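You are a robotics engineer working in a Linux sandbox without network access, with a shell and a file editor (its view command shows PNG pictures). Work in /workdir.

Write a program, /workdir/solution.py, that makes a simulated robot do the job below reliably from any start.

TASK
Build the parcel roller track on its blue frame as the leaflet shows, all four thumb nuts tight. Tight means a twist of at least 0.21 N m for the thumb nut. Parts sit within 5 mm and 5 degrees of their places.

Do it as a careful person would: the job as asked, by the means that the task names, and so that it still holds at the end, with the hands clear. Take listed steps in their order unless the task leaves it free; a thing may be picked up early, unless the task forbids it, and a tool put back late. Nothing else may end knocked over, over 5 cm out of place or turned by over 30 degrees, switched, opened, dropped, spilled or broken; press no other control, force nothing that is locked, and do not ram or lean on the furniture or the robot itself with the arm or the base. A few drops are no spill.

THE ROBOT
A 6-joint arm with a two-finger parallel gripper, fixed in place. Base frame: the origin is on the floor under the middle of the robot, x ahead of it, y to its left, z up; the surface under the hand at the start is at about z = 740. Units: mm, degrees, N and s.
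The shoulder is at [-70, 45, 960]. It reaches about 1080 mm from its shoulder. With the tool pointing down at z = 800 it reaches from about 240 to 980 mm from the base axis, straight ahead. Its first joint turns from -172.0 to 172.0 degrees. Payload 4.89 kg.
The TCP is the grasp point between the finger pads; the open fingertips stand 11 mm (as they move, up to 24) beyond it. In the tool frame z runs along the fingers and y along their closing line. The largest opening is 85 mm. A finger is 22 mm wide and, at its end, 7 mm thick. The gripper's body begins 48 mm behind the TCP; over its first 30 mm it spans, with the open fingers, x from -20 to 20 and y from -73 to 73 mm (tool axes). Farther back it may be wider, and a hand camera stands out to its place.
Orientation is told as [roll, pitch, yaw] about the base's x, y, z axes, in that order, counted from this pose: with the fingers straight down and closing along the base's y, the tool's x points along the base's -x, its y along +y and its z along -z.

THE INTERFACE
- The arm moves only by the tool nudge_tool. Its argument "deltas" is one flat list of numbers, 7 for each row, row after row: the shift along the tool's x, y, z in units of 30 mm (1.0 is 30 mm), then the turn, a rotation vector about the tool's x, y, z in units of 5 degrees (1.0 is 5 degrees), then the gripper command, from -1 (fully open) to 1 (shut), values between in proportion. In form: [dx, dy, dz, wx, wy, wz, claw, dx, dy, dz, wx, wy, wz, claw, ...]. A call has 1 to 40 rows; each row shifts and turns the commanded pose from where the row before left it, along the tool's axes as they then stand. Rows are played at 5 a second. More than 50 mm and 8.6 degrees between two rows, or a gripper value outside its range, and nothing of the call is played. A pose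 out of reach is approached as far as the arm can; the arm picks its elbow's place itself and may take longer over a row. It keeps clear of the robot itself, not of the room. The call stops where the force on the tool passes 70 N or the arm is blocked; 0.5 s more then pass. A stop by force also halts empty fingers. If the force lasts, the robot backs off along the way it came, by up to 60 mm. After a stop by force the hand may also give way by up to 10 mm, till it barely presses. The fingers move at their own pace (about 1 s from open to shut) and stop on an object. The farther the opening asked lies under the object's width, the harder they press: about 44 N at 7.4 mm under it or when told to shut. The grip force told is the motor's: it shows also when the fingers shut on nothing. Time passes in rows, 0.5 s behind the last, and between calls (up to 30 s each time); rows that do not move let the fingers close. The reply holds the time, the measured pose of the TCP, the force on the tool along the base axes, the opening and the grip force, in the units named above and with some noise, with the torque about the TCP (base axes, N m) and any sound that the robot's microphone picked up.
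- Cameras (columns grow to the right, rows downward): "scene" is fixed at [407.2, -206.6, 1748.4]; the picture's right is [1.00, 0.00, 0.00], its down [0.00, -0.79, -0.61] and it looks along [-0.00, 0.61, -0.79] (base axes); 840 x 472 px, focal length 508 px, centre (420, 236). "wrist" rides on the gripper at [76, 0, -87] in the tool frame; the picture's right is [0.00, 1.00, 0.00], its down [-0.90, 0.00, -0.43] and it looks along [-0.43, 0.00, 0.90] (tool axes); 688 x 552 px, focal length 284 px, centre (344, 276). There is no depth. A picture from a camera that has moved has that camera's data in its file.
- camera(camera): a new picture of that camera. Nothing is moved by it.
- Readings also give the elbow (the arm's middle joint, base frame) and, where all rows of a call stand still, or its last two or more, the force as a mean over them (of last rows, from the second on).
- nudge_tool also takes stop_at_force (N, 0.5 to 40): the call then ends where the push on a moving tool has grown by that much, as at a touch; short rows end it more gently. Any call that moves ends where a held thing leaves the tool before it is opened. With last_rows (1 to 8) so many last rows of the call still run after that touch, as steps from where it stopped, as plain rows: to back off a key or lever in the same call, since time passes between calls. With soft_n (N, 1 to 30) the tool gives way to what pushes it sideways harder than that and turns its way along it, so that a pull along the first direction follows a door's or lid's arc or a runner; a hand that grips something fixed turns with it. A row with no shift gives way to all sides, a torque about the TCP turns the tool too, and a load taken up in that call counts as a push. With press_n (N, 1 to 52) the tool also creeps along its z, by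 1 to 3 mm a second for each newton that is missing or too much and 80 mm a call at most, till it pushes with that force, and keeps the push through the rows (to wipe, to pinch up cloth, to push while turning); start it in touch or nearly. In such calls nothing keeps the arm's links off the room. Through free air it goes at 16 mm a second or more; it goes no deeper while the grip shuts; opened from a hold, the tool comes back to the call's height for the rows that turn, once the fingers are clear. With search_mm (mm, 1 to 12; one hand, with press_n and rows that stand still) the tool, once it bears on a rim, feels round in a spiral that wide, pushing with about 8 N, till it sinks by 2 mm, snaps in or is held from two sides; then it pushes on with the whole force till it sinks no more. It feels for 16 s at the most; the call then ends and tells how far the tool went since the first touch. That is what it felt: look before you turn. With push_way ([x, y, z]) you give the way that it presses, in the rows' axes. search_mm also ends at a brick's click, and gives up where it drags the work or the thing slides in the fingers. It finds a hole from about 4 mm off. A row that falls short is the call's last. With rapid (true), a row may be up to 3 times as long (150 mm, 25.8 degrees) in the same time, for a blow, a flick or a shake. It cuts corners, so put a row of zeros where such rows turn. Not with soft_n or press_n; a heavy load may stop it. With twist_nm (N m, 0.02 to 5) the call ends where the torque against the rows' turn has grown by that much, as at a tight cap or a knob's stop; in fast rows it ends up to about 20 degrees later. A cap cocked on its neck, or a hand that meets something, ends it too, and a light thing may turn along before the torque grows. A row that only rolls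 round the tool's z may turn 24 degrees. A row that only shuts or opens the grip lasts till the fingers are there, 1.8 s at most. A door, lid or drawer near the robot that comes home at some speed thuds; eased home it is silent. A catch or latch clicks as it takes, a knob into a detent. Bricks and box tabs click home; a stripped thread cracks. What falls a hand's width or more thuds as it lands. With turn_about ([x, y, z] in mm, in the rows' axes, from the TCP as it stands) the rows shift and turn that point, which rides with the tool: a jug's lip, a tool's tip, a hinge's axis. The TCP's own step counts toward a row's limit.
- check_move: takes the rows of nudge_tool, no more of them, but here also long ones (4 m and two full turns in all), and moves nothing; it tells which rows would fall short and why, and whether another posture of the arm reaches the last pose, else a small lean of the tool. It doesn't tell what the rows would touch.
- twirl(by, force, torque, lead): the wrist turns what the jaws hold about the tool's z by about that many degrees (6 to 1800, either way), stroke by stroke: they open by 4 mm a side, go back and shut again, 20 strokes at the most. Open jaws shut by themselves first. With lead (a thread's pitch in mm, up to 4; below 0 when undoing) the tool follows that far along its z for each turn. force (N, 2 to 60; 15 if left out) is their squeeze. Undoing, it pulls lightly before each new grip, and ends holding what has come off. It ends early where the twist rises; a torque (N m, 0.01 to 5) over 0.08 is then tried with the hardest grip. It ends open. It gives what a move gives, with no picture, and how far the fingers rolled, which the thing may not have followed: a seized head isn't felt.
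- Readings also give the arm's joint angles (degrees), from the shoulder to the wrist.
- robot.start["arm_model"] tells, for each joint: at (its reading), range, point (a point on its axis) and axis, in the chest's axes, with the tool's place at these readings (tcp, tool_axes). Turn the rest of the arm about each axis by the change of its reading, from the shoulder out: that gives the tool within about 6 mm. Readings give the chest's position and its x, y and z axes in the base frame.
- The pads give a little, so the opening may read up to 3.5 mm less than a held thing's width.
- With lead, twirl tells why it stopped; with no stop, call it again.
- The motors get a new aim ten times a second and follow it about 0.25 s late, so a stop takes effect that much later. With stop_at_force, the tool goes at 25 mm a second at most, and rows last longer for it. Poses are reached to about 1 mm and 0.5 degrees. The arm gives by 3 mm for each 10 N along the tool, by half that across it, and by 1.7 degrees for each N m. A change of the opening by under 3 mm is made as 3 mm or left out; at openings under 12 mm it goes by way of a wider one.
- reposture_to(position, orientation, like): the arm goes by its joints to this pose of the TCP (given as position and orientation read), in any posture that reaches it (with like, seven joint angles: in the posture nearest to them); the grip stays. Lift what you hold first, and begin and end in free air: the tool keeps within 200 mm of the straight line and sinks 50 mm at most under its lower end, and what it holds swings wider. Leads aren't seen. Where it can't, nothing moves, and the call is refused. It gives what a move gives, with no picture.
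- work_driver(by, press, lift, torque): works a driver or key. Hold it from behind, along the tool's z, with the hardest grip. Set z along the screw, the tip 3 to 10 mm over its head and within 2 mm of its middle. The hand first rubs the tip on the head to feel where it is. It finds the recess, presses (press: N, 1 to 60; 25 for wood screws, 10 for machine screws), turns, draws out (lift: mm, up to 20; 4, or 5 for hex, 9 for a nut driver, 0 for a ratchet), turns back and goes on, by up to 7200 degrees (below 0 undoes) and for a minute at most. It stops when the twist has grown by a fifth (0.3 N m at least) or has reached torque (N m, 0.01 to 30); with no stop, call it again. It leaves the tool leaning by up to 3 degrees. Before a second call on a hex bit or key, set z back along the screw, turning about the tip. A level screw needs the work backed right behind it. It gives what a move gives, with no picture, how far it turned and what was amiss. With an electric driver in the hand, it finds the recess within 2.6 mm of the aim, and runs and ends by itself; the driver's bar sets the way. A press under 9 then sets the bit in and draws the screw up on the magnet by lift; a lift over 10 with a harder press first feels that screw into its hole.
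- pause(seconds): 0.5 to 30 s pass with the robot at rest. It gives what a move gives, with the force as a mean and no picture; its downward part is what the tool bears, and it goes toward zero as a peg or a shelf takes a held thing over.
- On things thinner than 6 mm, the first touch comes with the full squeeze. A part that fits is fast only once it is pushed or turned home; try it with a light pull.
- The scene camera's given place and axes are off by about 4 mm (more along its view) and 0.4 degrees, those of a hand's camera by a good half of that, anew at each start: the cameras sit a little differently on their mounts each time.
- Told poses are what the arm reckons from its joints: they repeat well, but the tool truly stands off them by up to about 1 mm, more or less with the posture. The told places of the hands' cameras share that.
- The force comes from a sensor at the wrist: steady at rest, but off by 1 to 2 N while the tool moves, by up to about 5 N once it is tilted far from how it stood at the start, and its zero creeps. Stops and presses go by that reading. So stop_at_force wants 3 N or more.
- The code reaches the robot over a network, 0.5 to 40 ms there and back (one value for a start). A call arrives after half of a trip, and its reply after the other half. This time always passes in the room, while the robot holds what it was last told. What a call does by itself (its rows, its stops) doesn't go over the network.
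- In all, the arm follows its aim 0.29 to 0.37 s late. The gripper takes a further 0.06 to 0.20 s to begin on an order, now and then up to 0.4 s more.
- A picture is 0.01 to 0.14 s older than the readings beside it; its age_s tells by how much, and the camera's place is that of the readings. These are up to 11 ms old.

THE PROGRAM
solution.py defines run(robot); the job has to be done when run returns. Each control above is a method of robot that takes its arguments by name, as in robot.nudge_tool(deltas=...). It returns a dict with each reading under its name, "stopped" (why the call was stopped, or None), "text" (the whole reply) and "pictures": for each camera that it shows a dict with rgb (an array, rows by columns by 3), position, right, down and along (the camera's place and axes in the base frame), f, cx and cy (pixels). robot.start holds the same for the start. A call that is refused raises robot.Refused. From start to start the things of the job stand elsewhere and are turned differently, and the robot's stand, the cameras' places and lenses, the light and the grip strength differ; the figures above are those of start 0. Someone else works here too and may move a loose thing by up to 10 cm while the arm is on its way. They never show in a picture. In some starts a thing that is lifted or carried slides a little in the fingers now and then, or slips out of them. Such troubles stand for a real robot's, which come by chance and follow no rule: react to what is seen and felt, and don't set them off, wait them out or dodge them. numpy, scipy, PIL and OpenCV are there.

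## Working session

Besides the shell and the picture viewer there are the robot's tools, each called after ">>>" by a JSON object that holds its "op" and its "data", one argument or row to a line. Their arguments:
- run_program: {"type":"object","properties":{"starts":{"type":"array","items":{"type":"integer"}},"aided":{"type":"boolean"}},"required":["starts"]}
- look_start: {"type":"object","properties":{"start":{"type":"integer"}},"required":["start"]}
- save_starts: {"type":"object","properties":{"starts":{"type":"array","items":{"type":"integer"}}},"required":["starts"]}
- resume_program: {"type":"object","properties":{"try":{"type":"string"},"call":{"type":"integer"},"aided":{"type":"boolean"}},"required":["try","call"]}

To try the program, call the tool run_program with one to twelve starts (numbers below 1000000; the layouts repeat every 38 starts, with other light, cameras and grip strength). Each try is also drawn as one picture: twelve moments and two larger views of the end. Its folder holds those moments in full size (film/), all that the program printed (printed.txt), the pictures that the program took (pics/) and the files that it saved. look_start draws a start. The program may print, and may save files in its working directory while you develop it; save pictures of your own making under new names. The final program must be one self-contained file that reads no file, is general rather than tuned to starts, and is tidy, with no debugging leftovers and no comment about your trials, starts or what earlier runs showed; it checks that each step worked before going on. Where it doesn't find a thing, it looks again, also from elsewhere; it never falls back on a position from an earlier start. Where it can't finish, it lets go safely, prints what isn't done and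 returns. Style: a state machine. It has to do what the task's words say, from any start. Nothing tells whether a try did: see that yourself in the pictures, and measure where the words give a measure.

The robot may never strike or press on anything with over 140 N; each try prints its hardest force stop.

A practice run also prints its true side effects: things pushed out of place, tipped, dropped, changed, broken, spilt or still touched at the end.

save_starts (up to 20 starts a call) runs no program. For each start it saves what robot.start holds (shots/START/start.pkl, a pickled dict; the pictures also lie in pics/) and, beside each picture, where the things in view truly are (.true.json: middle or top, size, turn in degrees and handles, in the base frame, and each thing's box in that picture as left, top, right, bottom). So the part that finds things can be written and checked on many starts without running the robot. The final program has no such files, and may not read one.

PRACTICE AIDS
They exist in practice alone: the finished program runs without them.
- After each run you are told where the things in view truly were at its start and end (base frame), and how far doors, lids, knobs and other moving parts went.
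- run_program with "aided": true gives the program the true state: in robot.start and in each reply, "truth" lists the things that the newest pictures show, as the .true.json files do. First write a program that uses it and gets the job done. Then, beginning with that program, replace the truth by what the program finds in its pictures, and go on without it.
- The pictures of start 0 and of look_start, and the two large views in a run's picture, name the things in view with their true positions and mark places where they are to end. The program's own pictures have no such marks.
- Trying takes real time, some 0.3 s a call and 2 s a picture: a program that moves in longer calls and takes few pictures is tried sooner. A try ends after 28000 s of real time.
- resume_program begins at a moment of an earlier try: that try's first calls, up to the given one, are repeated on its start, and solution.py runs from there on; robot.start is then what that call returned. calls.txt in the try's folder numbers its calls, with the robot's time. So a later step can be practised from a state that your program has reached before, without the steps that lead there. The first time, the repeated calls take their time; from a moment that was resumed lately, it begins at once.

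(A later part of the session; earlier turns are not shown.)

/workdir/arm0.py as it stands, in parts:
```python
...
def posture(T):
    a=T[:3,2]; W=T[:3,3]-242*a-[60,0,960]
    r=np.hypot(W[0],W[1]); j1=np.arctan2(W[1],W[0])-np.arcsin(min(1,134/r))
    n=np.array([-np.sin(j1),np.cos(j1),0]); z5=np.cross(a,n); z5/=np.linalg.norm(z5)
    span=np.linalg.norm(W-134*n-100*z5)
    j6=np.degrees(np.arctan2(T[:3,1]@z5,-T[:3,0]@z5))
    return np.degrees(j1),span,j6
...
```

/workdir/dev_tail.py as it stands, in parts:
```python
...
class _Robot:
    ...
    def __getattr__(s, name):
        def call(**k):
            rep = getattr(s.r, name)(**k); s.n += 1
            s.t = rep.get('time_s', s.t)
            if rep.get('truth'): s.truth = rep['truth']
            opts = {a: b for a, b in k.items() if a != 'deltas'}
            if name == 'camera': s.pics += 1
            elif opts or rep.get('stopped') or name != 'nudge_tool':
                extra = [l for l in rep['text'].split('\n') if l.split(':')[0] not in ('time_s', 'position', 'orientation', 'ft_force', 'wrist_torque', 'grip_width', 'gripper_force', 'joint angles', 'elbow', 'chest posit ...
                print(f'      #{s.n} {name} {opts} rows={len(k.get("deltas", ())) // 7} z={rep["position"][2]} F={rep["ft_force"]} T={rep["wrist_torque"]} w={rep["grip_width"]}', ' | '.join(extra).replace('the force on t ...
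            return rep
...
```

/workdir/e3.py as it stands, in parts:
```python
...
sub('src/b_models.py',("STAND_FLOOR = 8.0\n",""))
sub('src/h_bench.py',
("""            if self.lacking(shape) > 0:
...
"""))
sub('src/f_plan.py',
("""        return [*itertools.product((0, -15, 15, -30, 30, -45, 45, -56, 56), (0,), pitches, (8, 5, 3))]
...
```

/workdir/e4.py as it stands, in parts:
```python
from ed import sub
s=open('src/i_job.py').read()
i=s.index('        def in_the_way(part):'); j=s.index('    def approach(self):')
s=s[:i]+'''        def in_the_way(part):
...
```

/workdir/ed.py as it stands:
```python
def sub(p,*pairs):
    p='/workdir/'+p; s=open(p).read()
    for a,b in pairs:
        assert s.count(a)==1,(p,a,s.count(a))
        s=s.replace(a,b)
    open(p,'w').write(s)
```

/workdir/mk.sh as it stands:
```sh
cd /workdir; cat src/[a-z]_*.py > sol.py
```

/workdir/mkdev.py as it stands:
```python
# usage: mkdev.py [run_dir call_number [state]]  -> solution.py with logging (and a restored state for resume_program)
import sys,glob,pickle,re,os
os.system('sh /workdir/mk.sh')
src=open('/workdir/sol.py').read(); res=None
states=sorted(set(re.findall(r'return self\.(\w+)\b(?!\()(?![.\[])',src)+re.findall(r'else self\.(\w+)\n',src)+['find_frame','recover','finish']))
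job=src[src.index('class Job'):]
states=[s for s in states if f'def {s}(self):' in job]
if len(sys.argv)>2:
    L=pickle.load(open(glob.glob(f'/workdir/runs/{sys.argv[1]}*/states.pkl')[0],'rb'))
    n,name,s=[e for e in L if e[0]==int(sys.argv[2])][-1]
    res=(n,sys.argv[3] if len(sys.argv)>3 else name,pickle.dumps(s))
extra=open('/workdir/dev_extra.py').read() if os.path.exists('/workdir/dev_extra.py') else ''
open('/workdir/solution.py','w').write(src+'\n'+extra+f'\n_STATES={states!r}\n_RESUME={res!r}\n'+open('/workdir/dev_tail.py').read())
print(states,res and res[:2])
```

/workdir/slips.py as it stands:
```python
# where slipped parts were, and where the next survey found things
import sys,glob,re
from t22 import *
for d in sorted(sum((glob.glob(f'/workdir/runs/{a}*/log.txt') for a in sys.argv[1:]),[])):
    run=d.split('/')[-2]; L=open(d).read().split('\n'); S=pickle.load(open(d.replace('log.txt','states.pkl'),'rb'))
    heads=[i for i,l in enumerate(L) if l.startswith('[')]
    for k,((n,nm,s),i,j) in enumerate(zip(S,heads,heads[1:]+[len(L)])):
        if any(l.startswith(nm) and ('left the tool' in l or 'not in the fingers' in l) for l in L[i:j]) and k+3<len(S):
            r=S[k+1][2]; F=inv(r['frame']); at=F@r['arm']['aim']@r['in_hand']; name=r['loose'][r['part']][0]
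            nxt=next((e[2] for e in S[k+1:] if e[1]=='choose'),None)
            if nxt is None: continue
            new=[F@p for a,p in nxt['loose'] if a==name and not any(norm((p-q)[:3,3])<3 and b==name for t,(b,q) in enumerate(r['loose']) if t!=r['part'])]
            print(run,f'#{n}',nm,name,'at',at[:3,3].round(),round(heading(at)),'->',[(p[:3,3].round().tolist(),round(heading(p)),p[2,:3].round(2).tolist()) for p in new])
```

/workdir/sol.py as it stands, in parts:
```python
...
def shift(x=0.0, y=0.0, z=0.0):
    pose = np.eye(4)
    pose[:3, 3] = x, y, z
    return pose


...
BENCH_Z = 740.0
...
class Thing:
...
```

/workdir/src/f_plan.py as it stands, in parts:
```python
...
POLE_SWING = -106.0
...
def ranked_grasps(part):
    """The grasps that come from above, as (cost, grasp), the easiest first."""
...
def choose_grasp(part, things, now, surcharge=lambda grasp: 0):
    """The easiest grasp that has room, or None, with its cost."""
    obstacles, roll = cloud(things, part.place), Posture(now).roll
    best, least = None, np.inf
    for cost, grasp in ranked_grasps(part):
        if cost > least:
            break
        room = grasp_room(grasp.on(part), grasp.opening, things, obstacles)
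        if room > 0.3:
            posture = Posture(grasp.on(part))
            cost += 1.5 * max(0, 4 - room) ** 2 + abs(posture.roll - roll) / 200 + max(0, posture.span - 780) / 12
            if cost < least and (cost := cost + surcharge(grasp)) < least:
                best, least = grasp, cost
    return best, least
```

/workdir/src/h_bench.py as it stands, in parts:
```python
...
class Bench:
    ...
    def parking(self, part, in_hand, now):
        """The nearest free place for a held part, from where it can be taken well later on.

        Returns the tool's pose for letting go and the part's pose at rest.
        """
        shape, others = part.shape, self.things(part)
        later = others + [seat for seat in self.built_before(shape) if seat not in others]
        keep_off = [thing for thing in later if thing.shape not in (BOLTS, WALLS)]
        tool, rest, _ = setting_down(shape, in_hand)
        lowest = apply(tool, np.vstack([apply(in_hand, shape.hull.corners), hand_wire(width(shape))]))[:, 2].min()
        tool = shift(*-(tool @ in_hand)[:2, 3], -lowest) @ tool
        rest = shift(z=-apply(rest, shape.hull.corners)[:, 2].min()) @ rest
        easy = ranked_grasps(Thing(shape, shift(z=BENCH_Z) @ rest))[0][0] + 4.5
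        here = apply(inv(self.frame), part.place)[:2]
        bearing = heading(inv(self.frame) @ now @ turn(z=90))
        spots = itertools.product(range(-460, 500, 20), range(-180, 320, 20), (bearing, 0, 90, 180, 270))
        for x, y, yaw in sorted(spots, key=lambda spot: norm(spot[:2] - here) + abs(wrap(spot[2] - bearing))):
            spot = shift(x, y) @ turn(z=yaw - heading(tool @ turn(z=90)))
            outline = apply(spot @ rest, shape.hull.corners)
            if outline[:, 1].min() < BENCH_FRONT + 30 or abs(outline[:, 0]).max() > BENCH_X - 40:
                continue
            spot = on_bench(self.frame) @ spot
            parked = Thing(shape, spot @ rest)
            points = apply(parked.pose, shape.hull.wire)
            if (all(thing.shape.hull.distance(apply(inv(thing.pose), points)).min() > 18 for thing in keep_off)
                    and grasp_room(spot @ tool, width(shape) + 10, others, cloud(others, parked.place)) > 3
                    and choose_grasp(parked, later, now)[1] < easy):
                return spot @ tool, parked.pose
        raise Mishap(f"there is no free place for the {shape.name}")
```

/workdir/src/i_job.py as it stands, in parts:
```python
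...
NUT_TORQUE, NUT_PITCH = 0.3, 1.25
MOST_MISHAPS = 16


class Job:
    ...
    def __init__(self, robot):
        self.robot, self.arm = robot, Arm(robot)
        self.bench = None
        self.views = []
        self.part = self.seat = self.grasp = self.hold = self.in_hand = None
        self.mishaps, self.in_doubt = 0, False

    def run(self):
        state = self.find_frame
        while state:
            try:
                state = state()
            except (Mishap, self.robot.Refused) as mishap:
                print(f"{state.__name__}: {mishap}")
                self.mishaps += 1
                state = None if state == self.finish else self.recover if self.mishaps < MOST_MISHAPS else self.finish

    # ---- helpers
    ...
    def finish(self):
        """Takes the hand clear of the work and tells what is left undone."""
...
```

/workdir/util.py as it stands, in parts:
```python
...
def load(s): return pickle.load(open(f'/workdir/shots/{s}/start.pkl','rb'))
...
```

View /workdir/runs/029_start8/film.png

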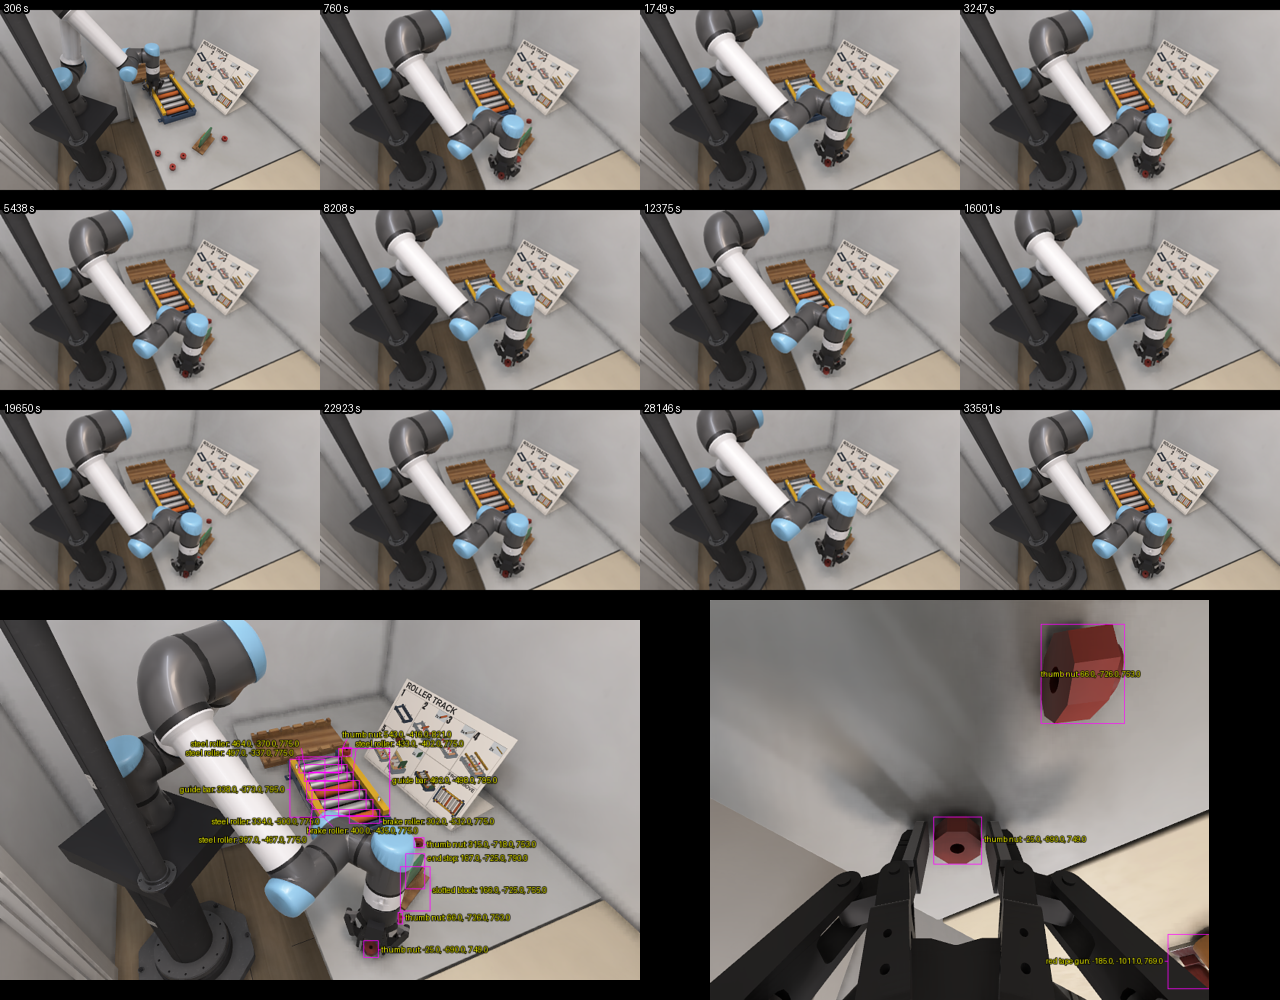

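```bash
cd /workdir; mkdir -p keep; cd runs/029_start8; ls pics | sort -n | tail -n +300 | (cd pics; xargs rm -f); cd /workdir; python3 - <<'EOF'
from ed import sub
sub('src/f_plan.py',
("""            cost += 1.5 * max(0, 4 - room) ** 2 + abs(posture.roll - roll) / 200 + max(0, posture.span - 780) / 12
""","""            cost += (1.5 * max(0, 4 - room) ** 2 + abs(posture.roll - roll) / 200
                     + max(0, posture.span - 780) / 12 + max(0, POLE_SWING + 3 - posture.swing) * 2)
"""))
sub('src/h_bench.py',
("""        easy = ranked_grasps(Thing(shape, shift(z=BENCH_Z) @ rest))[0][0] + 4.5
""","""        least, easiest = ranked_grasps(Thing(shape, shift(z=BENCH_Z) @ rest))[0]

        def surcharge(grasp):
            return 0 if grasp.fit_for_seat >= easiest.fit_for_seat else np.inf

"""),
("choose_grasp(parked, later, now)[1] < easy):","choose_grasp(parked, later, now, surcharge)[1] < least + 4):"))
sub('src/i_job.py',
("MOST_MISHAPS = 16\n","MOST_STEPS, MOST_MISHAPS = 300, 16\n"),
("        self.mishaps, self.in_doubt = 0, False\n","        self.in_doubt = False\n"),
("""        state = self.find_frame
        while state:
            try:
                state = state()
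            except (Mishap, self.robot.Refused) as mishap:
                print(f"{state.__name__}: {mishap}")
                self.mishaps += 1
                state = None if state == self.finish else self.recover if self.mishaps < MOST_MISHAPS else self.finish
""","""        state, mishaps = self.find_frame, 0
        for _ in range(MOST_STEPS):
            try:
                state = state()
            except (Mishap, self.robot.Refused) as mishap:
                print(f"{state.__name__}: {mishap}")
                state, mishaps = self.recover, mishaps + 1
            if state == self.finish or mishaps == MOST_MISHAPS:
                break
        with suppress(Mishap, self.robot.Refused):
            self.finish()
"""))
sub('dev_tail.py',("            rep = getattr(s.r, name)(**k); s.n += 1\n","            if s.t > globals().get('_SIM_LIMIT', 3000): raise TimeoutError('sim time')\n            rep = getattr(s.r, name)(**k); s.n += 1\n"))
EOF
grep -n "self.finish" src/i_job.py; (echo "_SIM_LIMIT = 1400"; cat toss_extra.py) > dev_extra.py; python3 mkdev.py 013_start8 208 choose
```

```text
37:            if state == self.finish or mishaps == MOST_MISHAPS:
40:            self.finish()
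180:            return self.finish
['approach', 'calibrate', 'carry', 'check', 'choose', 'find_frame', 'finish', 'lift', 'park', 'recover', 'set_in', 'start_thread', 'survey', 'take', 'tighten'] (208, 'choose')
```

>>> {"op": "resume_program", "data": {
  "try": "013_start8",
  "call": 208
}}

```text
start 8: the program ran to its end; ended at 851 s after 314 calls; force stops 0; side effects: track nut2 on the floor; track nut3 on the floor; picture: runs/030_start8/film.png
truly, at the start (base frame, mm): steel roller middle [802.0, -379.0, 754.0], turned 121.0 degrees; steel roller middle [462.0, -91.0, 754.0], turned 138.0 degrees; steel roller middle [622.0, -198.0, 763.0], turned -45.0 degrees; brake roller middle [690.0, -266.0, 763.0], turned -45.0 degrees; steel roller middle [472.0, -379.0, 759.0], turned 110.0 degrees; steel roller middle [656.0, -232.0, 763.0], turned -45.0 degrees; brake roller middle [521.0, -97.0, 763.0], turned -45.0 degrees; guide bar middle [247.0, -591.0, 750.0], turned 127.0 degrees; guide bar middle [187.0, -633.0, 750.0], turned -45.0 degrees; end stop middle [167.0, -725.0, 790.0], turned -107.0 degrees; thumb nut middle [-17.0, -628.0, 749.0], turned 124.0 degrees; thumb nut middle [231.0, -817.0, 749.0], turned -169.0 degrees; thumb nut middle [53.0, -654.0, 749.0], turned 162.0 degrees; thumb nut middle [19.0, -539.0, 749.0], turned 98.0 degrees; leaflet middle [600.0, -677.0, 873.0], turned -124.0 degrees
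truly, at the end (base frame, mm): steel roller middle [497.0, -337.0, 775.0], turned 45.0 degrees; steel roller middle [334.0, -500.0, 775.0], turned 45.0 degrees; steel roller middle [464.0, -370.0, 775.0], turned -135.0 degrees; brake roller middle [400.0, -435.0, 775.0], turned -135.0 degrees; steel roller middle [367.0, -467.0, 775.0], turned 45.0 degrees; steel roller middle [433.0, -402.0, 775.0], turned -135.0 degrees; brake roller middle [302.0, -532.0, 775.0], turned -135.0 degrees; guide bar middle [338.0, -373.0, 795.0], turned -135.0 degrees; guide bar middle [462.0, -498.0, 795.0], turned 45.0 degrees; end stop middle [166.0, -725.0, 790.0], turned -107.0 degrees; thumb nut middle [380.0, -578.0, 821.0], turned 172.0 degrees; thumb nut middle [543.0, -416.0, 821.0], turned -97.0 degrees; thumb nut middle [539.0, 159.0, 13.0], turned -78.0 degrees; leaflet middle [600.0, -677.0, 873.0], turned -124.0 degrees; roller cradle middle [622.0, -198.0, 754.0], turned -45.0 degrees; slotted block middle [166.0, -725.0, 755.0], turned -107.0 degrees
toss -0.25589953629767415
toss -0.25787414446758905
toss 0.4243105681018379
toss 0.25120942162943516
set_in: the thumb nut sits askew in the fingers
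choose: no thumb nut can be taken
choose: no thumb nut can be taken
choose: no thumb nut can be taken
choose: no thumb nut can be taken
Not fitted: thumb nut, thumb nut, end stop
END sim 851s real 491s cpu 60 calls 522 pics 120
```

```bash
cd /workdir; grep -v "feel touch\|follow\|#[0-9]* nudge" runs/030_start8/log.txt | sed -n '14,75p' | cut -c1-170
```

```text
[376s #247 pic8 cpu5] lift thumb nut [389. 151.   9.]
      pic9 in hand True [ 0.06  0.05  0.13 -0.   -0.02  0.  ] agree 1.00/40 w=26.7 F=[-0.7, 0.1, -0.9]
toss 0.4243105681018379
[388s #254 pic9 cpu5] approach thumb nut [ 431. -159.   10.]
[395s #258 pic11 cpu6] take thumb nut [ 431. -158.   10.]
[401s #262 pic11 cpu6] lift thumb nut [ 431. -158.   10.]
      pic12 in hand True [ 0.08  0.04 -0.01 -0.    0.01  0.  ] agree 1.00/42 w=26.7 F=[-1.1, 0.4, -0.7]
toss 0.25120942162943516
[418s #269 pic12 cpu6] survey thumb nut [ 430. -159.   44.]
      review thumb nut [-0.  0.  0. -0.  0. -0.] agree 0.00 0.00/62
      review thumb nut [ 0.  0.  0. -0. -0.  0.] agree 0.00 0.00/73
      review thumb nut [ 0.  0. -0. -0.  0. -0.] agree 0.00 0.00/155
      review thumb nut [-0.  0.  0.  0. -0.  0.] agree 0.00 0.00/62
      fallen thumb nut [253. 111.  10.] 135 up [-0.  0.  1.] agree 0.86
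      fallen thumb nut [433. -10.  10.] 136 up [ 0. -0.  1.] agree 0.92
      fallen thumb nut [429. -20.  33.] -142 up [-0.97  0.16  0.18] agree 0.53
      review thumb nut [ 0.    0.05 -1.2   7.95 -0.01  0.  ] agree 0.05 0.05/20
[491s #305 pic30 cpu26] choose thumb nut [ 430. -159.   44.]
[491s #305 pic30 cpu26] approach thumb nut [253. 111.  10.]
[499s #309 pic32 cpu26] take thumb nut [253. 111.  10.]
[504s #313 pic32 cpu26] lift thumb nut [253. 111.  10.]
      pic33 in hand True [ 0.01  0.03  0.03 -0.   -0.02  0.  ] agree 0.97/40 w=26.7 F=[-0.7, 0.0, -1.4]
[508s #316 pic33 cpu26] carry thumb nut [253. 111.  45.]
[513s #317 pic33 cpu26] set_in thumb nut [253. 111.  45.]
      pic34 in hand True [-0.05  0.02  0.02 -0.   -0.04  0.  ] agree 1.00/40 w=26.7 F=[-0.5, -0.4, -1.1]
      pic35 in hand True [-0.02  0.    0.03  0.   -0.03 -0.  ] agree 1.00/40 w=26.7 F=[-0.1, -0.5, -1.2]
      pic36 in hand True [-0.02  0.    0.03 -0.   -0.03  0.  ] agree 1.00/40 w=26.7 F=[0.3, 0.0, -1.4]
      pic37 in hand True [-0.02 -0.    0.02  0.   -0.03 -0.  ] agree 1.00/40 w=26.7 F=[-0.3, -0.2, -0.7]
[522s #328 pic37 cpu27] start_thread thumb nut [-115.   88.   95.]
[529s #331 pic37 cpu27] tighten thumb nut [-115.   88.   95.]
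[531s #332 pic37 cpu27] check thumb nut [-115.   88.   95.]
[531s #333 pic37 cpu27] choose thumb nut [-115.   88.   95.]
[531s #333 pic37 cpu27] approach thumb nut [433. -10.  10.]
[538s #337 pic39 cpu27] take thumb nut [433. -10.  10.]
[544s #341 pic39 cpu27] lift thumb nut [433. -10.  10.]
      pic40 in hand True [ 1.01 -0.02 -0.89  0.    2.4  -0.  ] agree 0.85/40 w=26.7 F=[-0.3, -0.4, -1.2]
[547s #344 pic40 cpu27] carry thumb nut [434. -11.  44.]
[552s #345 pic40 cpu27] set_in thumb nut [434. -11.  44.]
      pic41 in hand True [-0.24  0.01  0.19 -0.    2.05 -0.  ] agree 0.93/40 w=26.7 F=[-0.7, 0.0, -1.6]
set_in: the thumb nut sits askew in the fingers
[552s #346 pic41 cpu27] recover thumb nut [115.  88. 114.]
[552s #346 pic41 cpu27] lift thumb nut [115.  88. 114.]
      pic42 in hand True [-0.01 -0.01  0.    0.    0.06  0.  ] agree 0.97/40 w=26.7 F=[-0.8, 0.2, -2.1]
[556s #349 pic42 cpu28] park thumb nut [115.  88. 149.]
[563s #354 pic42 cpu28] survey thumb nut [120. 140.  10.]
[618s #390 pic60 cpu33] choose thumb nut [120. 139.  10.]
[618s #390 pic60 cpu33] approach thumb nut [120. 139.  10.]
[627s #394 pic62 cpu33] take thumb nut [120. 140.  10.]
[634s #398 pic62 cpu33] lift thumb nut [120. 140.  10.]
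      pic63 in hand True [ 0.14  0.05  0.12 -0.   -0.05  0.  ] agree 1.00/40 w=26.7 F=[0.1, -0.1, -2.0]
[637s #401 pic63 cpu33] carry thumb nut [121. 139.  45.]
[643s #402 pic63 cpu33] set_in thumb nut [121. 139.  45.]
      pic64 in hand True [ 0.   -0.   -0.04 -0.   -0.01  0.  ] agree 0.93/40 w=26.7 F=[-0.1, -0.4, -1.1]
      pic65 in hand True [-0.02  0.   -0.03  0.   -0.   -0.  ] agree 0.90/40 w=26.7 F=[-0.2, -0.3, -0.6]
[647s #407 pic65 cpu33] start_thread thumb nut [114.  88.  94.]
[654s #410 pic65 cpu33] tighten thumb nut [114.  88.  94.]
[655s #411 pic65 cpu33] check thumb nut [114.  88.  94.]
[656s #412 pic65 cpu33] choose thumb nut [114.  88.  94.]
choose: no thumb nut can be taken
[656s #412 pic65 cpu33] recover end stop [370.  39.  49.]
[656s #412 pic65 cpu33] survey end stop [370.  39.  49.]
[714s #448 pic83 cpu41] choose end stop [370.  39.  49.]
```

```bash
cd /workdir; rm -f dev_extra.py; python3 mkdev.py
```

```text
['approach', 'calibrate', 'carry', 'check', 'choose', 'find_frame', 'finish', 'lift', 'park', 'recover', 'set_in', 'start_thread', 'survey', 'take', 'tighten'] None
```

>>> {"op": "run_program", "data": {
  "starts": [160,159,173,171,152,153,176,185,179,163]
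}}

```text
start 160: the program ran to its end; ended at 1230 s after 382 calls; force stops 0; side effects: none; picture: runs/031_start160/film.png
truly, at the start (base frame, mm): steel roller middle [802.0, -379.0, 754.0], turned 121.0 degrees; steel roller middle [462.0, -91.0, 754.0], turned 138.0 degrees; steel roller middle [622.0, -198.0, 763.0], turned -45.0 degrees; brake roller middle [690.0, -266.0, 763.0], turned -45.0 degrees; steel roller middle [472.0, -379.0, 759.0], turned 110.0 degrees; steel roller middle [656.0, -232.0, 763.0], turned -45.0 degrees; brake roller middle [521.0, -97.0, 763.0], turned -45.0 degrees; guide bar middle [247.0, -591.0, 750.0], turned 127.0 degrees; guide bar middle [187.0, -633.0, 750.0], turned -45.0 degrees; end stop middle [167.0, -725.0, 790.0], turned -107.0 degrees; thumb nut middle [-17.0, -628.0, 749.0], turned 124.0 degrees; thumb nut middle [231.0, -817.0, 749.0], turned -169.0 degrees; thumb nut middle [53.0, -654.0, 749.0], turned 162.0 degrees; thumb nut middle [19.0, -539.0, 749.0], turned 98.0 degrees; roller cradle middle [622.0, -198.0, 754.0], turned -45.0 degrees; leaflet middle [600.0, -677.0, 873.0], turned -124.0 degrees
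truly, at the end (base frame, mm): steel roller middle [498.0, -337.0, 775.0], turned 45.0 degrees; steel roller middle [334.0, -500.0, 775.0], turned 45.0 degrees; steel roller middle [465.0, -370.0, 775.0], turned -135.0 degrees; brake roller middle [400.0, -435.0, 775.0], turned -135.0 degrees; steel roller middle [367.0, -468.0, 775.0], turned 45.0 degrees; steel roller middle [432.0, -402.0, 775.0], turned -135.0 degrees; brake roller middle [302.0, -532.0, 775.0], turned -135.0 degrees; guide bar middle [337.0, -373.0, 795.0], turned -135.0 degrees; guide bar middle [462.0, -497.0, 795.0], turned -135.0 degrees; end stop middle [276.0, -557.0, 794.0], turned -135.0 degrees; thumb nut middle [256.0, -454.0, 814.0], turned -134.0 degrees; thumb nut middle [380.0, -578.0, 814.0], turned -92.0 degrees; thumb nut middle [543.0, -416.0, 814.0], turned -41.0 degrees; thumb nut middle [419.0, -291.0, 814.0], turned 91.0 degrees; leaflet middle [600.0, -677.0, 873.0], turned -124.0 degrees; roller cradle middle [622.0, -198.0, 754.0], turned -45.0 degrees
The track is built and its four thumb nuts are tight.
END sim 1230s real 1321s cpu 61 calls 382 pics 110

start 159: the program ran to its end; ended at 1337 s after 446 calls; force stops 0; side effects: none; picture: runs/031_start159/film.png
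truly, at the start (base frame, mm): steel roller middle [723.0, -361.0, 757.0], turned 17.0 degrees; steel roller middle [529.0, -108.0, 763.0], turned -55.0 degrees; steel roller middle [584.0, -187.0, 763.0], turned -55.0 degrees; brake roller middle [639.0, -265.0, 763.0], turned -55.0 degrees; steel roller middle [557.0, -148.0, 763.0], turned -55.0 degrees; steel roller middle [304.0, -245.0, 754.0], turned 163.0 degrees; brake roller middle [502.0, -69.0, 763.0], turned -55.0 degrees; guide bar middle [164.0, -598.0, 750.0], turned -30.0 degrees; guide bar middle [347.0, -448.0, 750.0], turned 39.0 degrees; end stop middle [201.0, -817.0, 790.0], turned -154.0 degrees; thumb nut middle [-89.0, -707.0, 749.0], turned -108.0 degrees; thumb nut middle [83.0, -784.0, 749.0], turned 158.0 degrees; thumb nut middle [216.0, -481.0, 749.0], turned 160.0 degrees; thumb nut middle [5.0, -745.0, 749.0], turned 35.0 degrees; leaflet middle [520.0, -667.0, 873.0], turned -128.0 degrees; slotted block middle [201.0, -817.0, 755.0], turned -154.0 degrees
truly, at the end (base frame, mm): steel roller middle [394.0, -370.0, 775.0], turned 45.0 degrees; steel roller middle [427.0, -337.0, 775.0], turned -135.0 degrees; steel roller middle [296.0, -467.0, 775.0], turned -135.0 degrees; brake roller middle [232.0, -533.0, 775.0], turned -135.0 degrees; steel roller middle [362.0, -403.0, 775.0], turned -135.0 degrees; steel roller middle [264.0, -500.0, 775.0], turned -135.0 degrees; brake roller middle [328.0, -435.0, 775.0], turned 45.0 degrees; guide bar middle [391.0, -498.0, 795.0], turned -135.0 degrees; guide bar middle [267.0, -373.0, 795.0], turned -135.0 degrees; end stop middle [205.0, -558.0, 794.0], turned 45.0 degrees; thumb nut middle [185.0, -454.0, 814.0], turned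 -132.0 degrees; thumb nut middle [310.0, -578.0, 814.0], turned -90.0 degrees; thumb nut middle [472.0, -416.0, 814.0], turned -179.0 degrees; thumb nut middle [348.0, -291.0, 814.0], turned 44.0 degrees; leaflet middle [520.0, -667.0, 873.0], turned -128.0 degrees; roller cradle middle [584.0, -187.0, 754.0], turned -55.0 degrees
approach: the thumb nut isn't where it was
carry: stopped in row 5: the held thing left the tool; the commanded pose is now t
The track is built and its four thumb nuts are tight.
END sim 1337s real 1370s cpu 81 calls 446 pics 137

start 173: the program ran to its end; ended at 1237 s after 377 calls; force stops 0; side effects: none; picture: runs/031_start173/film.png
truly, at the start (base frame, mm): steel roller middle [739.0, -504.0, 754.0], turned -178.0 degrees; steel roller middle [462.0, -195.0, 763.0], turned -52.0 degrees; steel roller middle [522.0, -270.0, 763.0], turned -52.0 degrees; brake roller middle [581.0, -345.0, 763.0], turned -52.0 degrees; steel roller middle [492.0, -233.0, 763.0], turned -52.0 degrees; steel roller middle [551.0, -308.0, 763.0], turned -52.0 degrees; brake roller middle [432.0, -158.0, 763.0], turned -52.0 degrees; guide bar middle [147.0, -643.0, 750.0], turned -48.0 degrees; guide bar middle [127.0, -687.0, 750.0], turned -45.0 degrees; end stop middle [112.0, -785.0, 790.0], turned -132.0 degrees; thumb nut middle [-25.0, -745.0, 749.0], turned -50.0 degrees; thumb nut middle [234.0, -897.0, 749.0], turned -105.0 degrees; thumb nut middle [29.0, -688.0, 749.0], turned 97.0 degrees; thumb nut middle [-136.0, -709.0, 749.0], turned 146.0 degrees; leaflet middle [472.0, -765.0, 873.0], turned -129.0 degrees
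truly, at the end (base frame, mm): steel roller middle [394.0, -441.0, 775.0], turned -135.0 degrees; steel roller middle [427.0, -408.0, 775.0], turned -135.0 degrees; steel roller middle [297.0, -539.0, 775.0], turned -135.0 degrees; brake roller middle [231.0, -603.0, 775.0], turned -135.0 degrees; steel roller middle [362.0, -473.0, 775.0], turned -135.0 degrees; steel roller middle [264.0, -571.0, 775.0], turned -135.0 degrees; brake roller middle [328.0, -505.0, 775.0], turned -135.0 degrees; guide bar middle [392.0, -568.0, 795.0], turned -135.0 degrees; guide bar middle [267.0, -444.0, 795.0], turned 45.0 degrees; end stop middle [205.0, -629.0, 794.0], turned 45.0 degrees; thumb nut middle [348.0, -362.0, 814.0], turned -45.0 degrees; thumb nut middle [310.0, -649.0, 814.0], turned 46.0 degrees; thumb nut middle [472.0, -486.0, 814.0], turned -178.0 degrees; thumb nut middle [185.0, -525.0, 814.0], turned -86.0 degrees; leaflet middle [472.0, -765.0, 873.0], turned -129.0 degrees; roller cradle middle [522.0, -270.0, 754.0], turned -52.0 degrees
The track is built and its four thumb nuts are tight.
END sim 1237s real 1260s cpu 82 calls 377 pics 108

start 171: the program ran to its end; ended at 1191 s after 377 calls; force stops 0; side effects: none; picture: runs/031_start171/film.png
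truly, at the start (base frame, mm): steel roller middle [778.0, -241.0, 763.0], turned -52.0 degrees; steel roller middle [630.0, -54.0, 763.0], turned -52.0 degrees; steel roller middle [689.0, -129.0, 763.0], turned -52.0 degrees; brake roller middle [749.0, -204.0, 763.0], turned -52.0 degrees; steel roller middle [659.0, -91.0, 763.0], turned -52.0 degrees; steel roller middle [719.0, -166.0, 763.0], turned -52.0 degrees; brake roller middle [600.0, -16.0, 763.0], turned -52.0 degrees; guide bar middle [218.0, -488.0, 750.0], turned 125.0 degrees; guide bar middle [284.0, -721.0, 750.0], turned -133.0 degrees; end stop middle [128.0, -566.0, 790.0], turned -127.0 degrees; thumb nut middle [12.0, -501.0, 749.0], turned -3.0 degrees; thumb nut middle [24.0, -601.0, 749.0], turned 69.0 degrees; thumb nut middle [452.0, -481.0, 749.0], turned 105.0 degrees; thumb nut middle [132.0, -747.0, 749.0], turned -161.0 degrees; roller cradle middle [689.0, -129.0, 754.0], turned -52.0 degrees; leaflet middle [621.0, -602.0, 873.0], turned -135.0 degrees
truly, at the end (base frame, mm): steel roller middle [335.0, -430.0, 775.0], turned -135.0 degrees; steel roller middle [497.0, -267.0, 775.0], turned -135.0 degrees; steel roller middle [433.0, -332.0, 775.0], turned -135.0 degrees; brake roller middle [302.0, -461.0, 775.0], turned -135.0 degrees; steel roller middle [465.0, -299.0, 775.0], turned -135.0 degrees; steel roller middle [368.0, -397.0, 775.0], turned -135.0 degrees; brake roller middle [400.0, -365.0, 775.0], turned -135.0 degrees; guide bar middle [337.0, -302.0, 795.0], turned -135.0 degrees; guide bar middle [461.0, -426.0, 795.0], turned -135.0 degrees; end stop middle [277.0, -487.0, 794.0], turned -135.0 degrees; thumb nut middle [256.0, -383.0, 814.0],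 turned 89.0 degrees; thumb nut middle [380.0, -508.0, 814.0], turned -89.0 degrees; thumb nut middle [419.0, -221.0, 814.0], turned 137.0 degrees; thumb nut middle [543.0, -345.0, 814.0], turned 3.0 degrees; leaflet middle [621.0, -602.0, 873.0], turned -135.0 degrees; slotted block middle [128.0, -566.0, 755.0], turned -127.0 degrees
The track is built and its four thumb nuts are tight.
END sim 1191s real 1252s cpu 70 calls 377 pics 108

start 152: the program ran to its end; ended at 1195 s after 377 calls; force stops 0; side effects: none; picture: runs/031_start152/film.png
truly, at the start (base frame, mm): steel roller middle [241.0, 912.0, 754.0], turned -146.0 degrees; steel roller middle [34.0, 635.0, 763.0], turned 56.0 degrees; steel roller middle [260.0, 378.0, 754.0], turned -136.0 degrees; brake roller middle [141.0, 793.0, 763.0], turned 56.0 degrees; steel roller middle [61.0, 674.0, 763.0], turned 56.0 degrees; steel roller middle [114.0, 754.0, 763.0], turned 56.0 degrees; brake roller middle [7.0, 595.0, 763.0], turned 56.0 degrees; guide bar middle [495.0, 315.0, 750.0], turned 48.0 degrees; guide bar middle [516.0, 257.0, 750.0], turned 48.0 degrees; end stop middle [699.0, 293.0, 790.0], turned -62.0 degrees; thumb nut middle [381.0, 365.0, 749.0], turned 93.0 degrees; thumb nut middle [784.0, 240.0, 749.0], turned -128.0 degrees; thumb nut middle [425.0, 414.0, 749.0], turned 143.0 degrees; thumb nut middle [546.0, 117.0, 749.0], turned -139.0 degrees; roller cradle middle [87.0, 714.0, 754.0], turned 56.0 degrees; leaflet middle [611.0, 677.0, 873.0], turned -40.0 degrees
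truly, at the end (base frame, mm): steel roller middle [429.0, 405.0, 775.0], turned 135.0 degrees; steel roller middle [266.0, 568.0, 775.0], turned -45.0 degrees; steel roller middle [299.0, 535.0, 775.0], turned -45.0 degrees; brake roller middle [461.0, 372.0, 775.0], turned -45.0 degrees; steel roller middle [332.0, 504.0, 775.0], turned -45.0 degrees; steel roller middle [397.0, 437.0, 775.0], turned -45.0 degrees; brake roller middle [364.0, 470.0, 775.0], turned -45.0 degrees; guide bar middle [303.0, 408.0, 795.0], turned 135.0 degrees; guide bar middle [427.0, 532.0, 795.0], turned 135.0 degrees; end stop middle [487.0, 346.0, 794.0], turned -45.0 degrees; thumb nut middle [508.0, 451.0, 814.0], turned 89.0 degrees; thumb nut middle [383.0, 327.0, 814.0], turned -136.0 degrees; thumb nut middle [221.0, 489.0, 814.0], turned 179.0 degrees; thumb nut middle [345.0, 614.0, 814.0], turned 177.0 degrees; leaflet middle [611.0, 677.0, 873.0], turned -40.0 degrees; slotted block middle [699.0, 293.0, 755.0], turned -62.0 degrees
The track is built and its four thumb nuts are tight.
END sim 1194s real 1198s cpu 64 calls 377 pics 108

start 153: the program ran to its end; ended at 1201 s after 364 calls; force stops 0; side effects: none; picture: runs/031_start153/film.png
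truly, at the start (base frame, mm): steel roller middle [673.0, 550.0, 763.0], turned 0.0 degrees; steel roller middle [434.0, 550.0, 763.0], turned 0.0 degrees; steel roller middle [530.0, 550.0, 763.0], turned 0.0 degrees; brake roller middle [625.0, 550.0, 763.0], turned 0.0 degrees; steel roller middle [482.0, 550.0, 763.0], turned 0.0 degrees; steel roller middle [801.0, 578.0, 754.0], turned -19.0 degrees; brake roller middle [344.0, 480.0, 754.0], turned -180.0 degrees; guide bar middle [525.0, 29.0, 750.0], turned -1.0 degrees; guide bar middle [545.0, -249.0, 750.0], turned -176.0 degrees; end stop middle [508.0, -155.0, 790.0], turned -80.0 degrees; thumb nut middle [474.0, -22.0, 749.0], turned 102.0 degrees; thumb nut middle [374.0, 155.0, 749.0], turned -16.0 degrees; thumb nut middle [670.0, -42.0, 749.0], turned 158.0 degrees; thumb nut middle [397.0, -177.0, 749.0], turned -105.0 degrees; slotted block middle [508.0, -155.0, 755.0], turned -80.0 degrees; leaflet middle [839.0, 152.0, 873.0], turned -96.0 degrees
truly, at the end (base frame, mm): steel roller middle [540.0, 179.0, 775.0], turned -90.0 degrees; steel roller middle [540.0, 363.0, 775.0], turned -90.0 degrees; steel roller middle [540.0, 272.0, 775.0], turned -90.0 degrees; brake roller middle [540.0, 225.0, 775.0], turned 90.0 degrees; steel roller middle [541.0, 318.0, 775.0], turned -90.0 degrees; steel roller middle [541.0, 133.0, 775.0], turned -90.0 degrees; brake roller middle [540.0, 88.0, 775.0], turned 90.0 degrees; guide bar middle [452.0, 225.0, 795.0], turned 90.0 degrees; guide bar middle [627.0, 225.0, 795.0], turned -90.0 degrees; end stop middle [539.0, 50.0, 794.0], turned 90.0 degrees; thumb nut middle [452.0, 340.0, 814.0], turned -132.0 degrees; thumb nut middle [628.0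, 340.0, 814.0], turned -45.0 degrees; thumb nut middle [452.0, 110.0, 814.0], turned -176.0 degrees; thumb nut middle [628.0, 110.0, 814.0], turned 53.0 degrees; leaflet middle [839.0, 152.0, 873.0], turned -96.0 degrees; roller cradle middle [530.0, 550.0, 754.0], turned 0.0 degrees
The track is built and its four thumb nuts are tight.
END sim 1200s real 1245s cpu 65 calls 364 pics 111

start 176: the program ran to its end; ended at 1278 s after 387 calls; force stops 0; side effects: none; picture: runs/031_start176/film.png
truly, at the start (base frame, mm): steel roller middle [401.0, 916.0, 754.0], turned -85.0 degrees; steel roller middle [77.0, 660.0, 763.0], turned 35.0 degrees; steel roller middle [155.0, 715.0, 763.0], turned 35.0 degrees; brake roller middle [234.0, 770.0, 763.0], turned 35.0 degrees; steel roller middle [283.0, 400.0, 754.0], turned -136.0 degrees; steel roller middle [194.0, 742.0, 763.0], turned 35.0 degrees; brake roller middle [38.0, 632.0, 763.0], turned 35.0 degrees; guide bar middle [553.0, 312.0, 750.0], turned 47.0 degrees; guide bar middle [589.0, 279.0, 750.0], turned 45.0 degrees; end stop middle [696.0, 224.0, 790.0], turned -46.0 degrees; thumb nut middle [634.0, 256.0, 749.0], turned -141.0 degrees; thumb nut middle [354.0, 268.0, 749.0], turned 154.0 degrees; thumb nut middle [594.0, 147.0, 749.0], turned 40.0 degrees; thumb nut middle [410.0, 336.0, 749.0], turned -114.0 degrees; leaflet middle [675.0, 632.0, 873.0], turned -51.0 degrees
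truly, at the end (base frame, mm): steel roller middle [465.0, 441.0, 775.0], turned -45.0 degrees; steel roller middle [302.0, 603.0, 775.0], turned -45.0 degrees; steel roller middle [335.0, 571.0, 775.0], turned -45.0 degrees; brake roller middle [497.0, 408.0, 775.0], turned -45.0 degrees; steel roller middle [432.0, 473.0, 775.0], turned -45.0 degrees; steel roller middle [367.0, 538.0, 775.0], turned -45.0 degrees; brake roller middle [400.0, 506.0, 775.0], turned -45.0 degrees; guide bar middle [462.0, 568.0, 795.0], turned 135.0 degrees; guide bar middle [338.0, 444.0, 795.0], turned 135.0 degrees; end stop middle [522.0, 382.0, 794.0], turned -45.0 degrees; thumb nut middle [380.0, 649.0, 814.0], turned 179.0 degrees; thumb nut middle [256.0, 525.0, 814.0], turned -45.0 degrees; thumb nut middle [543.0, 486.0, 814.0], turned 89.0 degrees; thumb nut middle [419.0, 362.0, 814.0], turned -138.0 degrees; leaflet middle [675.0, 632.0, 873.0], turned -51.0 degrees; roller cradle middle [155.0, 715.0, 754.0], turned 35.0 degrees
carry: stopped in row 13: the held thing left the tool; the commanded pose is now 
The track is built and its four thumb nuts are tight.
END sim 1278s real 1328s cpu 101 calls 387 pics 119

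start 185: the program ran to its end; ended at 1165 s after 371 calls; force stops 0; side effects: none; picture: runs/031_start185/film.png
truly, at the start (base frame, mm): steel roller middle [640.0, 216.0, 754.0], turned -170.0 degrees; steel roller middle [471.0, 532.0, 763.0], turned 8.0 degrees; steel roller middle [565.0, 546.0, 763.0], turned 8.0 degrees; brake roller middle [868.0, 604.0, 754.0], turned 51.0 degrees; steel roller middle [518.0, 539.0, 763.0], turned 8.0 degrees; steel roller middle [612.0, 553.0, 763.0], turned 8.0 degrees; brake roller middle [423.0, 525.0, 763.0], turned 8.0 degrees; guide bar middle [666.0, -9.0, 750.0], turned -3.0 degrees; guide bar middle [622.0, -74.0, 750.0], turned 6.0 degrees; end stop middle [745.0, -149.0, 790.0], turned -90.0 degrees; thumb nut middle [579.0, -169.0, 749.0], turned -11.0 degrees; thumb nut middle [543.0, -245.0, 749.0], turned 41.0 degrees; thumb nut middle [530.0, 100.0, 749.0], turned -57.0 degrees; thumb nut middle [423.0, -130.0, 749.0], turned 67.0 degrees
truly, at the end (base frame, mm): steel roller middle [590.0, 317.0, 775.0], turned -90.0 degrees; steel roller middle [590.0, 363.0, 775.0], turned -90.0 degrees; steel roller middle [590.0, 179.0, 775.0], turned -90.0 degrees; brake roller middle [590.0, 87.0, 775.0], turned 90.0 degrees; steel roller middle [590.0, 271.0, 775.0], turned -90.0 degrees; steel roller middle [590.0, 133.0, 775.0], turned -90.0 degrees; brake roller middle [590.0, 225.0, 775.0], turned -90.0 degrees; guide bar middle [679.0, 224.0, 795.0], turned 90.0 degrees; guide bar middle [503.0, 225.0, 795.0], turned 90.0 degrees; end stop middle [589.0, 51.0, 794.0], turned 90.0 degrees; thumb nut middle [502.0, 110.0, 814.0], turned 48.0 degrees; thumb nut middle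 [678.0, 110.0, 814.0], turned -177.0 degrees; thumb nut middle [502.0, 340.0, 814.0], turned 90.0 degrees; thumb nut middle [678.0, 340.0, 814.0], turned 92.0 degrees; leaflet middle [901.0, 251.0, 873.0], turned -80.0 degrees; roller cradle middle [566.0, 546.0, 754.0], turned 8.0 degrees
The track is built and its four thumb nuts are tight.
END sim 1165s real 1258s cpu 55 calls 371 pics 109

start 179: the program ran to its end; ended at 1196 s after 361 calls; force stops 0; side effects: none; picture: runs/031_start179/film.png
truly, at the start (base frame, mm): steel roller middle [920.0, -212.0, 763.0], turned -45.0 degrees; steel roller middle [751.0, -43.0, 763.0], turned -45.0 degrees; steel roller middle [1033.0, -310.0, 754.0], turned -66.0 degrees; brake roller middle [886.0, -178.0, 763.0], turned -45.0 degrees; steel roller middle [784.0, -77.0, 763.0], turned -45.0 degrees; steel roller middle [852.0, -144.0, 763.0], turned -45.0 degrees; brake roller middle [717.0, -9.0, 763.0], turned -45.0 degrees; guide bar middle [432.0, -491.0, 750.0], turned -43.0 degrees; guide bar middle [414.0, -574.0, 750.0], turned -42.0 degrees; end stop middle [318.0, -599.0, 790.0], turned -114.0 degrees; thumb nut middle [630.0, -406.0, 749.0], turned 44.0 degrees; thumb nut middle [182.0, -607.0, 749.0], turned 175.0 degrees; thumb nut middle [587.0, -345.0, 749.0], turned 56.0 degrees; thumb nut middle [384.0, -710.0, 749.0], turned 85.0 degrees; roller cradle middle [818.0, -110.0, 754.0], turned -45.0 degrees
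truly, at the end (base frame, mm): steel roller middle [579.0, -397.0, 775.0], turned -135.0 degrees; steel roller middle [709.0, -267.0, 775.0], turned -135.0 degrees; steel roller middle [546.0, -429.0, 775.0], turned -135.0 degrees; brake roller middle [514.0, -462.0, 775.0], turned -135.0 degrees; steel roller middle [677.0, -300.0, 775.0], turned -135.0 degrees; steel roller middle [645.0, -332.0, 775.0], turned -135.0 degrees; brake roller middle [611.0, -364.0, 775.0], turned -135.0 degrees; guide bar middle [674.0, -427.0, 795.0], turned 45.0 degrees; guide bar middle [550.0, -302.0, 795.0], turned 45.0 degrees; end stop middle [487.0, -487.0, 794.0], turned -135.0 degrees; thumb nut middle [631.0, -221.0, 814.0], turned -134.0 degrees; thumb nut middle [592.0, -508.0, 814.0], turned -132.0 degrees; thumb nut middle [468.0, -383.0, 814.0], turned 30.0 degrees; thumb nut middle [755.0, -345.0, 814.0], turned -133.0 degrees; leaflet middle [828.0, -605.0, 873.0], turned -144.0 degrees; roller cradle middle [818.0, -110.0, 754.0], turned -45.0 degrees
The track is built and its four thumb nuts are tight.
END sim 1196s real 1277s cpu 52 calls 361 pics 105

start 163: the program ran to its end; ended at 1214 s after 382 calls; force stops 0; side effects: none; picture: runs/031_start163/film.png
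truly, at the start (base frame, mm): steel roller middle [849.0, 541.0, 754.0], turned 54.0 degrees; steel roller middle [473.0, 521.0, 763.0], turned -6.0 degrees; steel roller middle [568.0, 511.0, 763.0], turned -6.0 degrees; brake roller middle [663.0, 501.0, 763.0], turned -6.0 degrees; steel roller middle [521.0, 516.0, 763.0], turned -6.0 degrees; steel roller middle [616.0, 506.0, 763.0], turned -6.0 degrees; brake roller middle [425.0, 526.0, 763.0], turned -6.0 degrees; guide bar middle [557.0, -31.0, 750.0], turned -8.0 degrees; guide bar middle [561.0, -109.0, 750.0], turned -1.0 degrees; end stop middle [626.0, -199.0, 790.0], turned -97.0 degrees; thumb nut middle [631.0, 217.0, 749.0], turned 69.0 degrees; thumb nut middle [634.0, 138.0, 749.0], turned 154.0 degrees; thumb nut middle [525.0, -202.0, 749.0], turned 164.0 degrees; thumb nut middle [410.0, 100.0, 749.0], turned -10.0 degrees; slotted block middle [626.0, -199.0, 755.0], turned -97.0 degrees
truly, at the end (base frame, mm): steel roller middle [591.0, 83.0, 775.0], turned 90.0 degrees; steel roller middle [590.0, 313.0, 775.0], turned -90.0 degrees; steel roller middle [590.0, 221.0, 775.0], turned -90.0 degrees; brake roller middle [590.0, 38.0, 775.0], turned -90.0 degrees; steel roller middle [590.0, 268.0, 775.0], turned -90.0 degrees; steel roller middle [590.0, 129.0, 775.0], turned -90.0 degrees; brake roller middle [590.0, 175.0, 775.0], turned -90.0 degrees; guide bar middle [503.0, 175.0, 795.0], turned 90.0 degrees; guide bar middle [678.0, 175.0, 795.0], turned 90.0 degrees; end stop middle [589.0, 0.0, 794.0], turned 90.0 degrees; thumb nut middle [502.0, 290.0, 814.0], turned 90.0 degrees; thumb nut middle [502.0, 60.0, 814.0], turned -180.0 degrees; thumb nut middle [678.0,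 290.0, 814.0], turned 180.0 degrees; thumb nut middle [678.0, 60.0, 814.0], turned 93.0 degrees; leaflet middle [899.0, 181.0, 873.0], turned -98.0 degrees; roller cradle middle [568.0, 511.0, 754.0], turned -6.0 degrees
The track is built and its four thumb nuts are tight.
END sim 1214s real 1305s cpu 55 calls 382 pics 110
```

```bash
cd /workdir; cp sol.py keep/sol_031.py; cp -r src keep/src_031; python3 slips.py 031 | cut -c1-200; grep -h twirl runs/031_start160/log.txt | cut -c1-420 | head -4; python3 - <<'EOF'
import json,glob
for t in json.load(open(glob.glob('/workdir/shots/0/pics/*scene.true.json')[0])) if isinstance(json.load(open(glob.glob('/workdir/shots/0/pics/*scene.true.json')[0])),list) else json.load(open(glob.glob('/workdir/shots/0/pics/*scene.true.json')[0]))['things']:
    if t['name'] in('end stop','slotted block'): print(t)
EOF
```

```text
031_start159 #375 carry thumb nut at [401. -28. 113.] -25 -> [([439.0, -20.0, 10.0], 140, [0.0, -0.0, 1.0])]
031_start176 #158 carry steel roller at [-289.    5.  118.] 50 -> [([-333.0, 110.0, 18.0], 57, [-0.0, 0.0, 1.0])]
      #244 twirl {'by': 1440, 'force': 20, 'torque': 0.3, 'lead': 1.25} rows=0 z=836.8 F=[-0.2, 0.3, 0.1] T=[-0.06, -0.03, -0.01] w=40.7 mean force: [-0.39, 0.26, 0.21] | fingers rolled: 980.0 | strokes: 6
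      #245 twirl {'by': 1440, 'force': 20, 'torque': 0.3, 'lead': 1.25} rows=0 z=833.6 F=[0.0, 0.5, 0.4] T=[-0.09, -0.01, -0.01] w=40.7 mean force: [-0.24, 0.1, 0.25] | fingers rolled: 900.0 | strokes: 6
      #246 twirl {'by': 1440, 'force': 20, 'torque': 0.3, 'lead': 1.25} rows=0 z=833.5 F=[0.0, 0.3, 0.5] T=[-0.05, -0.02, 0.01] w=40.7 mean force: [-0.1, 0.26, 0.43] | fingers rolled: 131.0 | strokes: 3 | stopped: the twist at the wrist rose to the torque asked for
      #274 twirl {'by': 1440, 'force': 20, 'torque': 0.3, 'lead': 1.25} rows=0 z=837.5 F=[-0.6, 0.3, -0.3] T=[-0.06, -0.1, 0.0] w=40.7 mean force: [-0.5, 0.39, -0.08] | fingers rolled: 960.0 | strokes: 6
{'name': 'end stop', 'centre': [699.0, 293.0, 790.0], 'size': [8.0, 100.0, 85.0], 'yaw': -62.0, 'tilt': 0, 'foot_top_z': [748.0, 833.0], 'box': [539, 305, 585, 342]}
```

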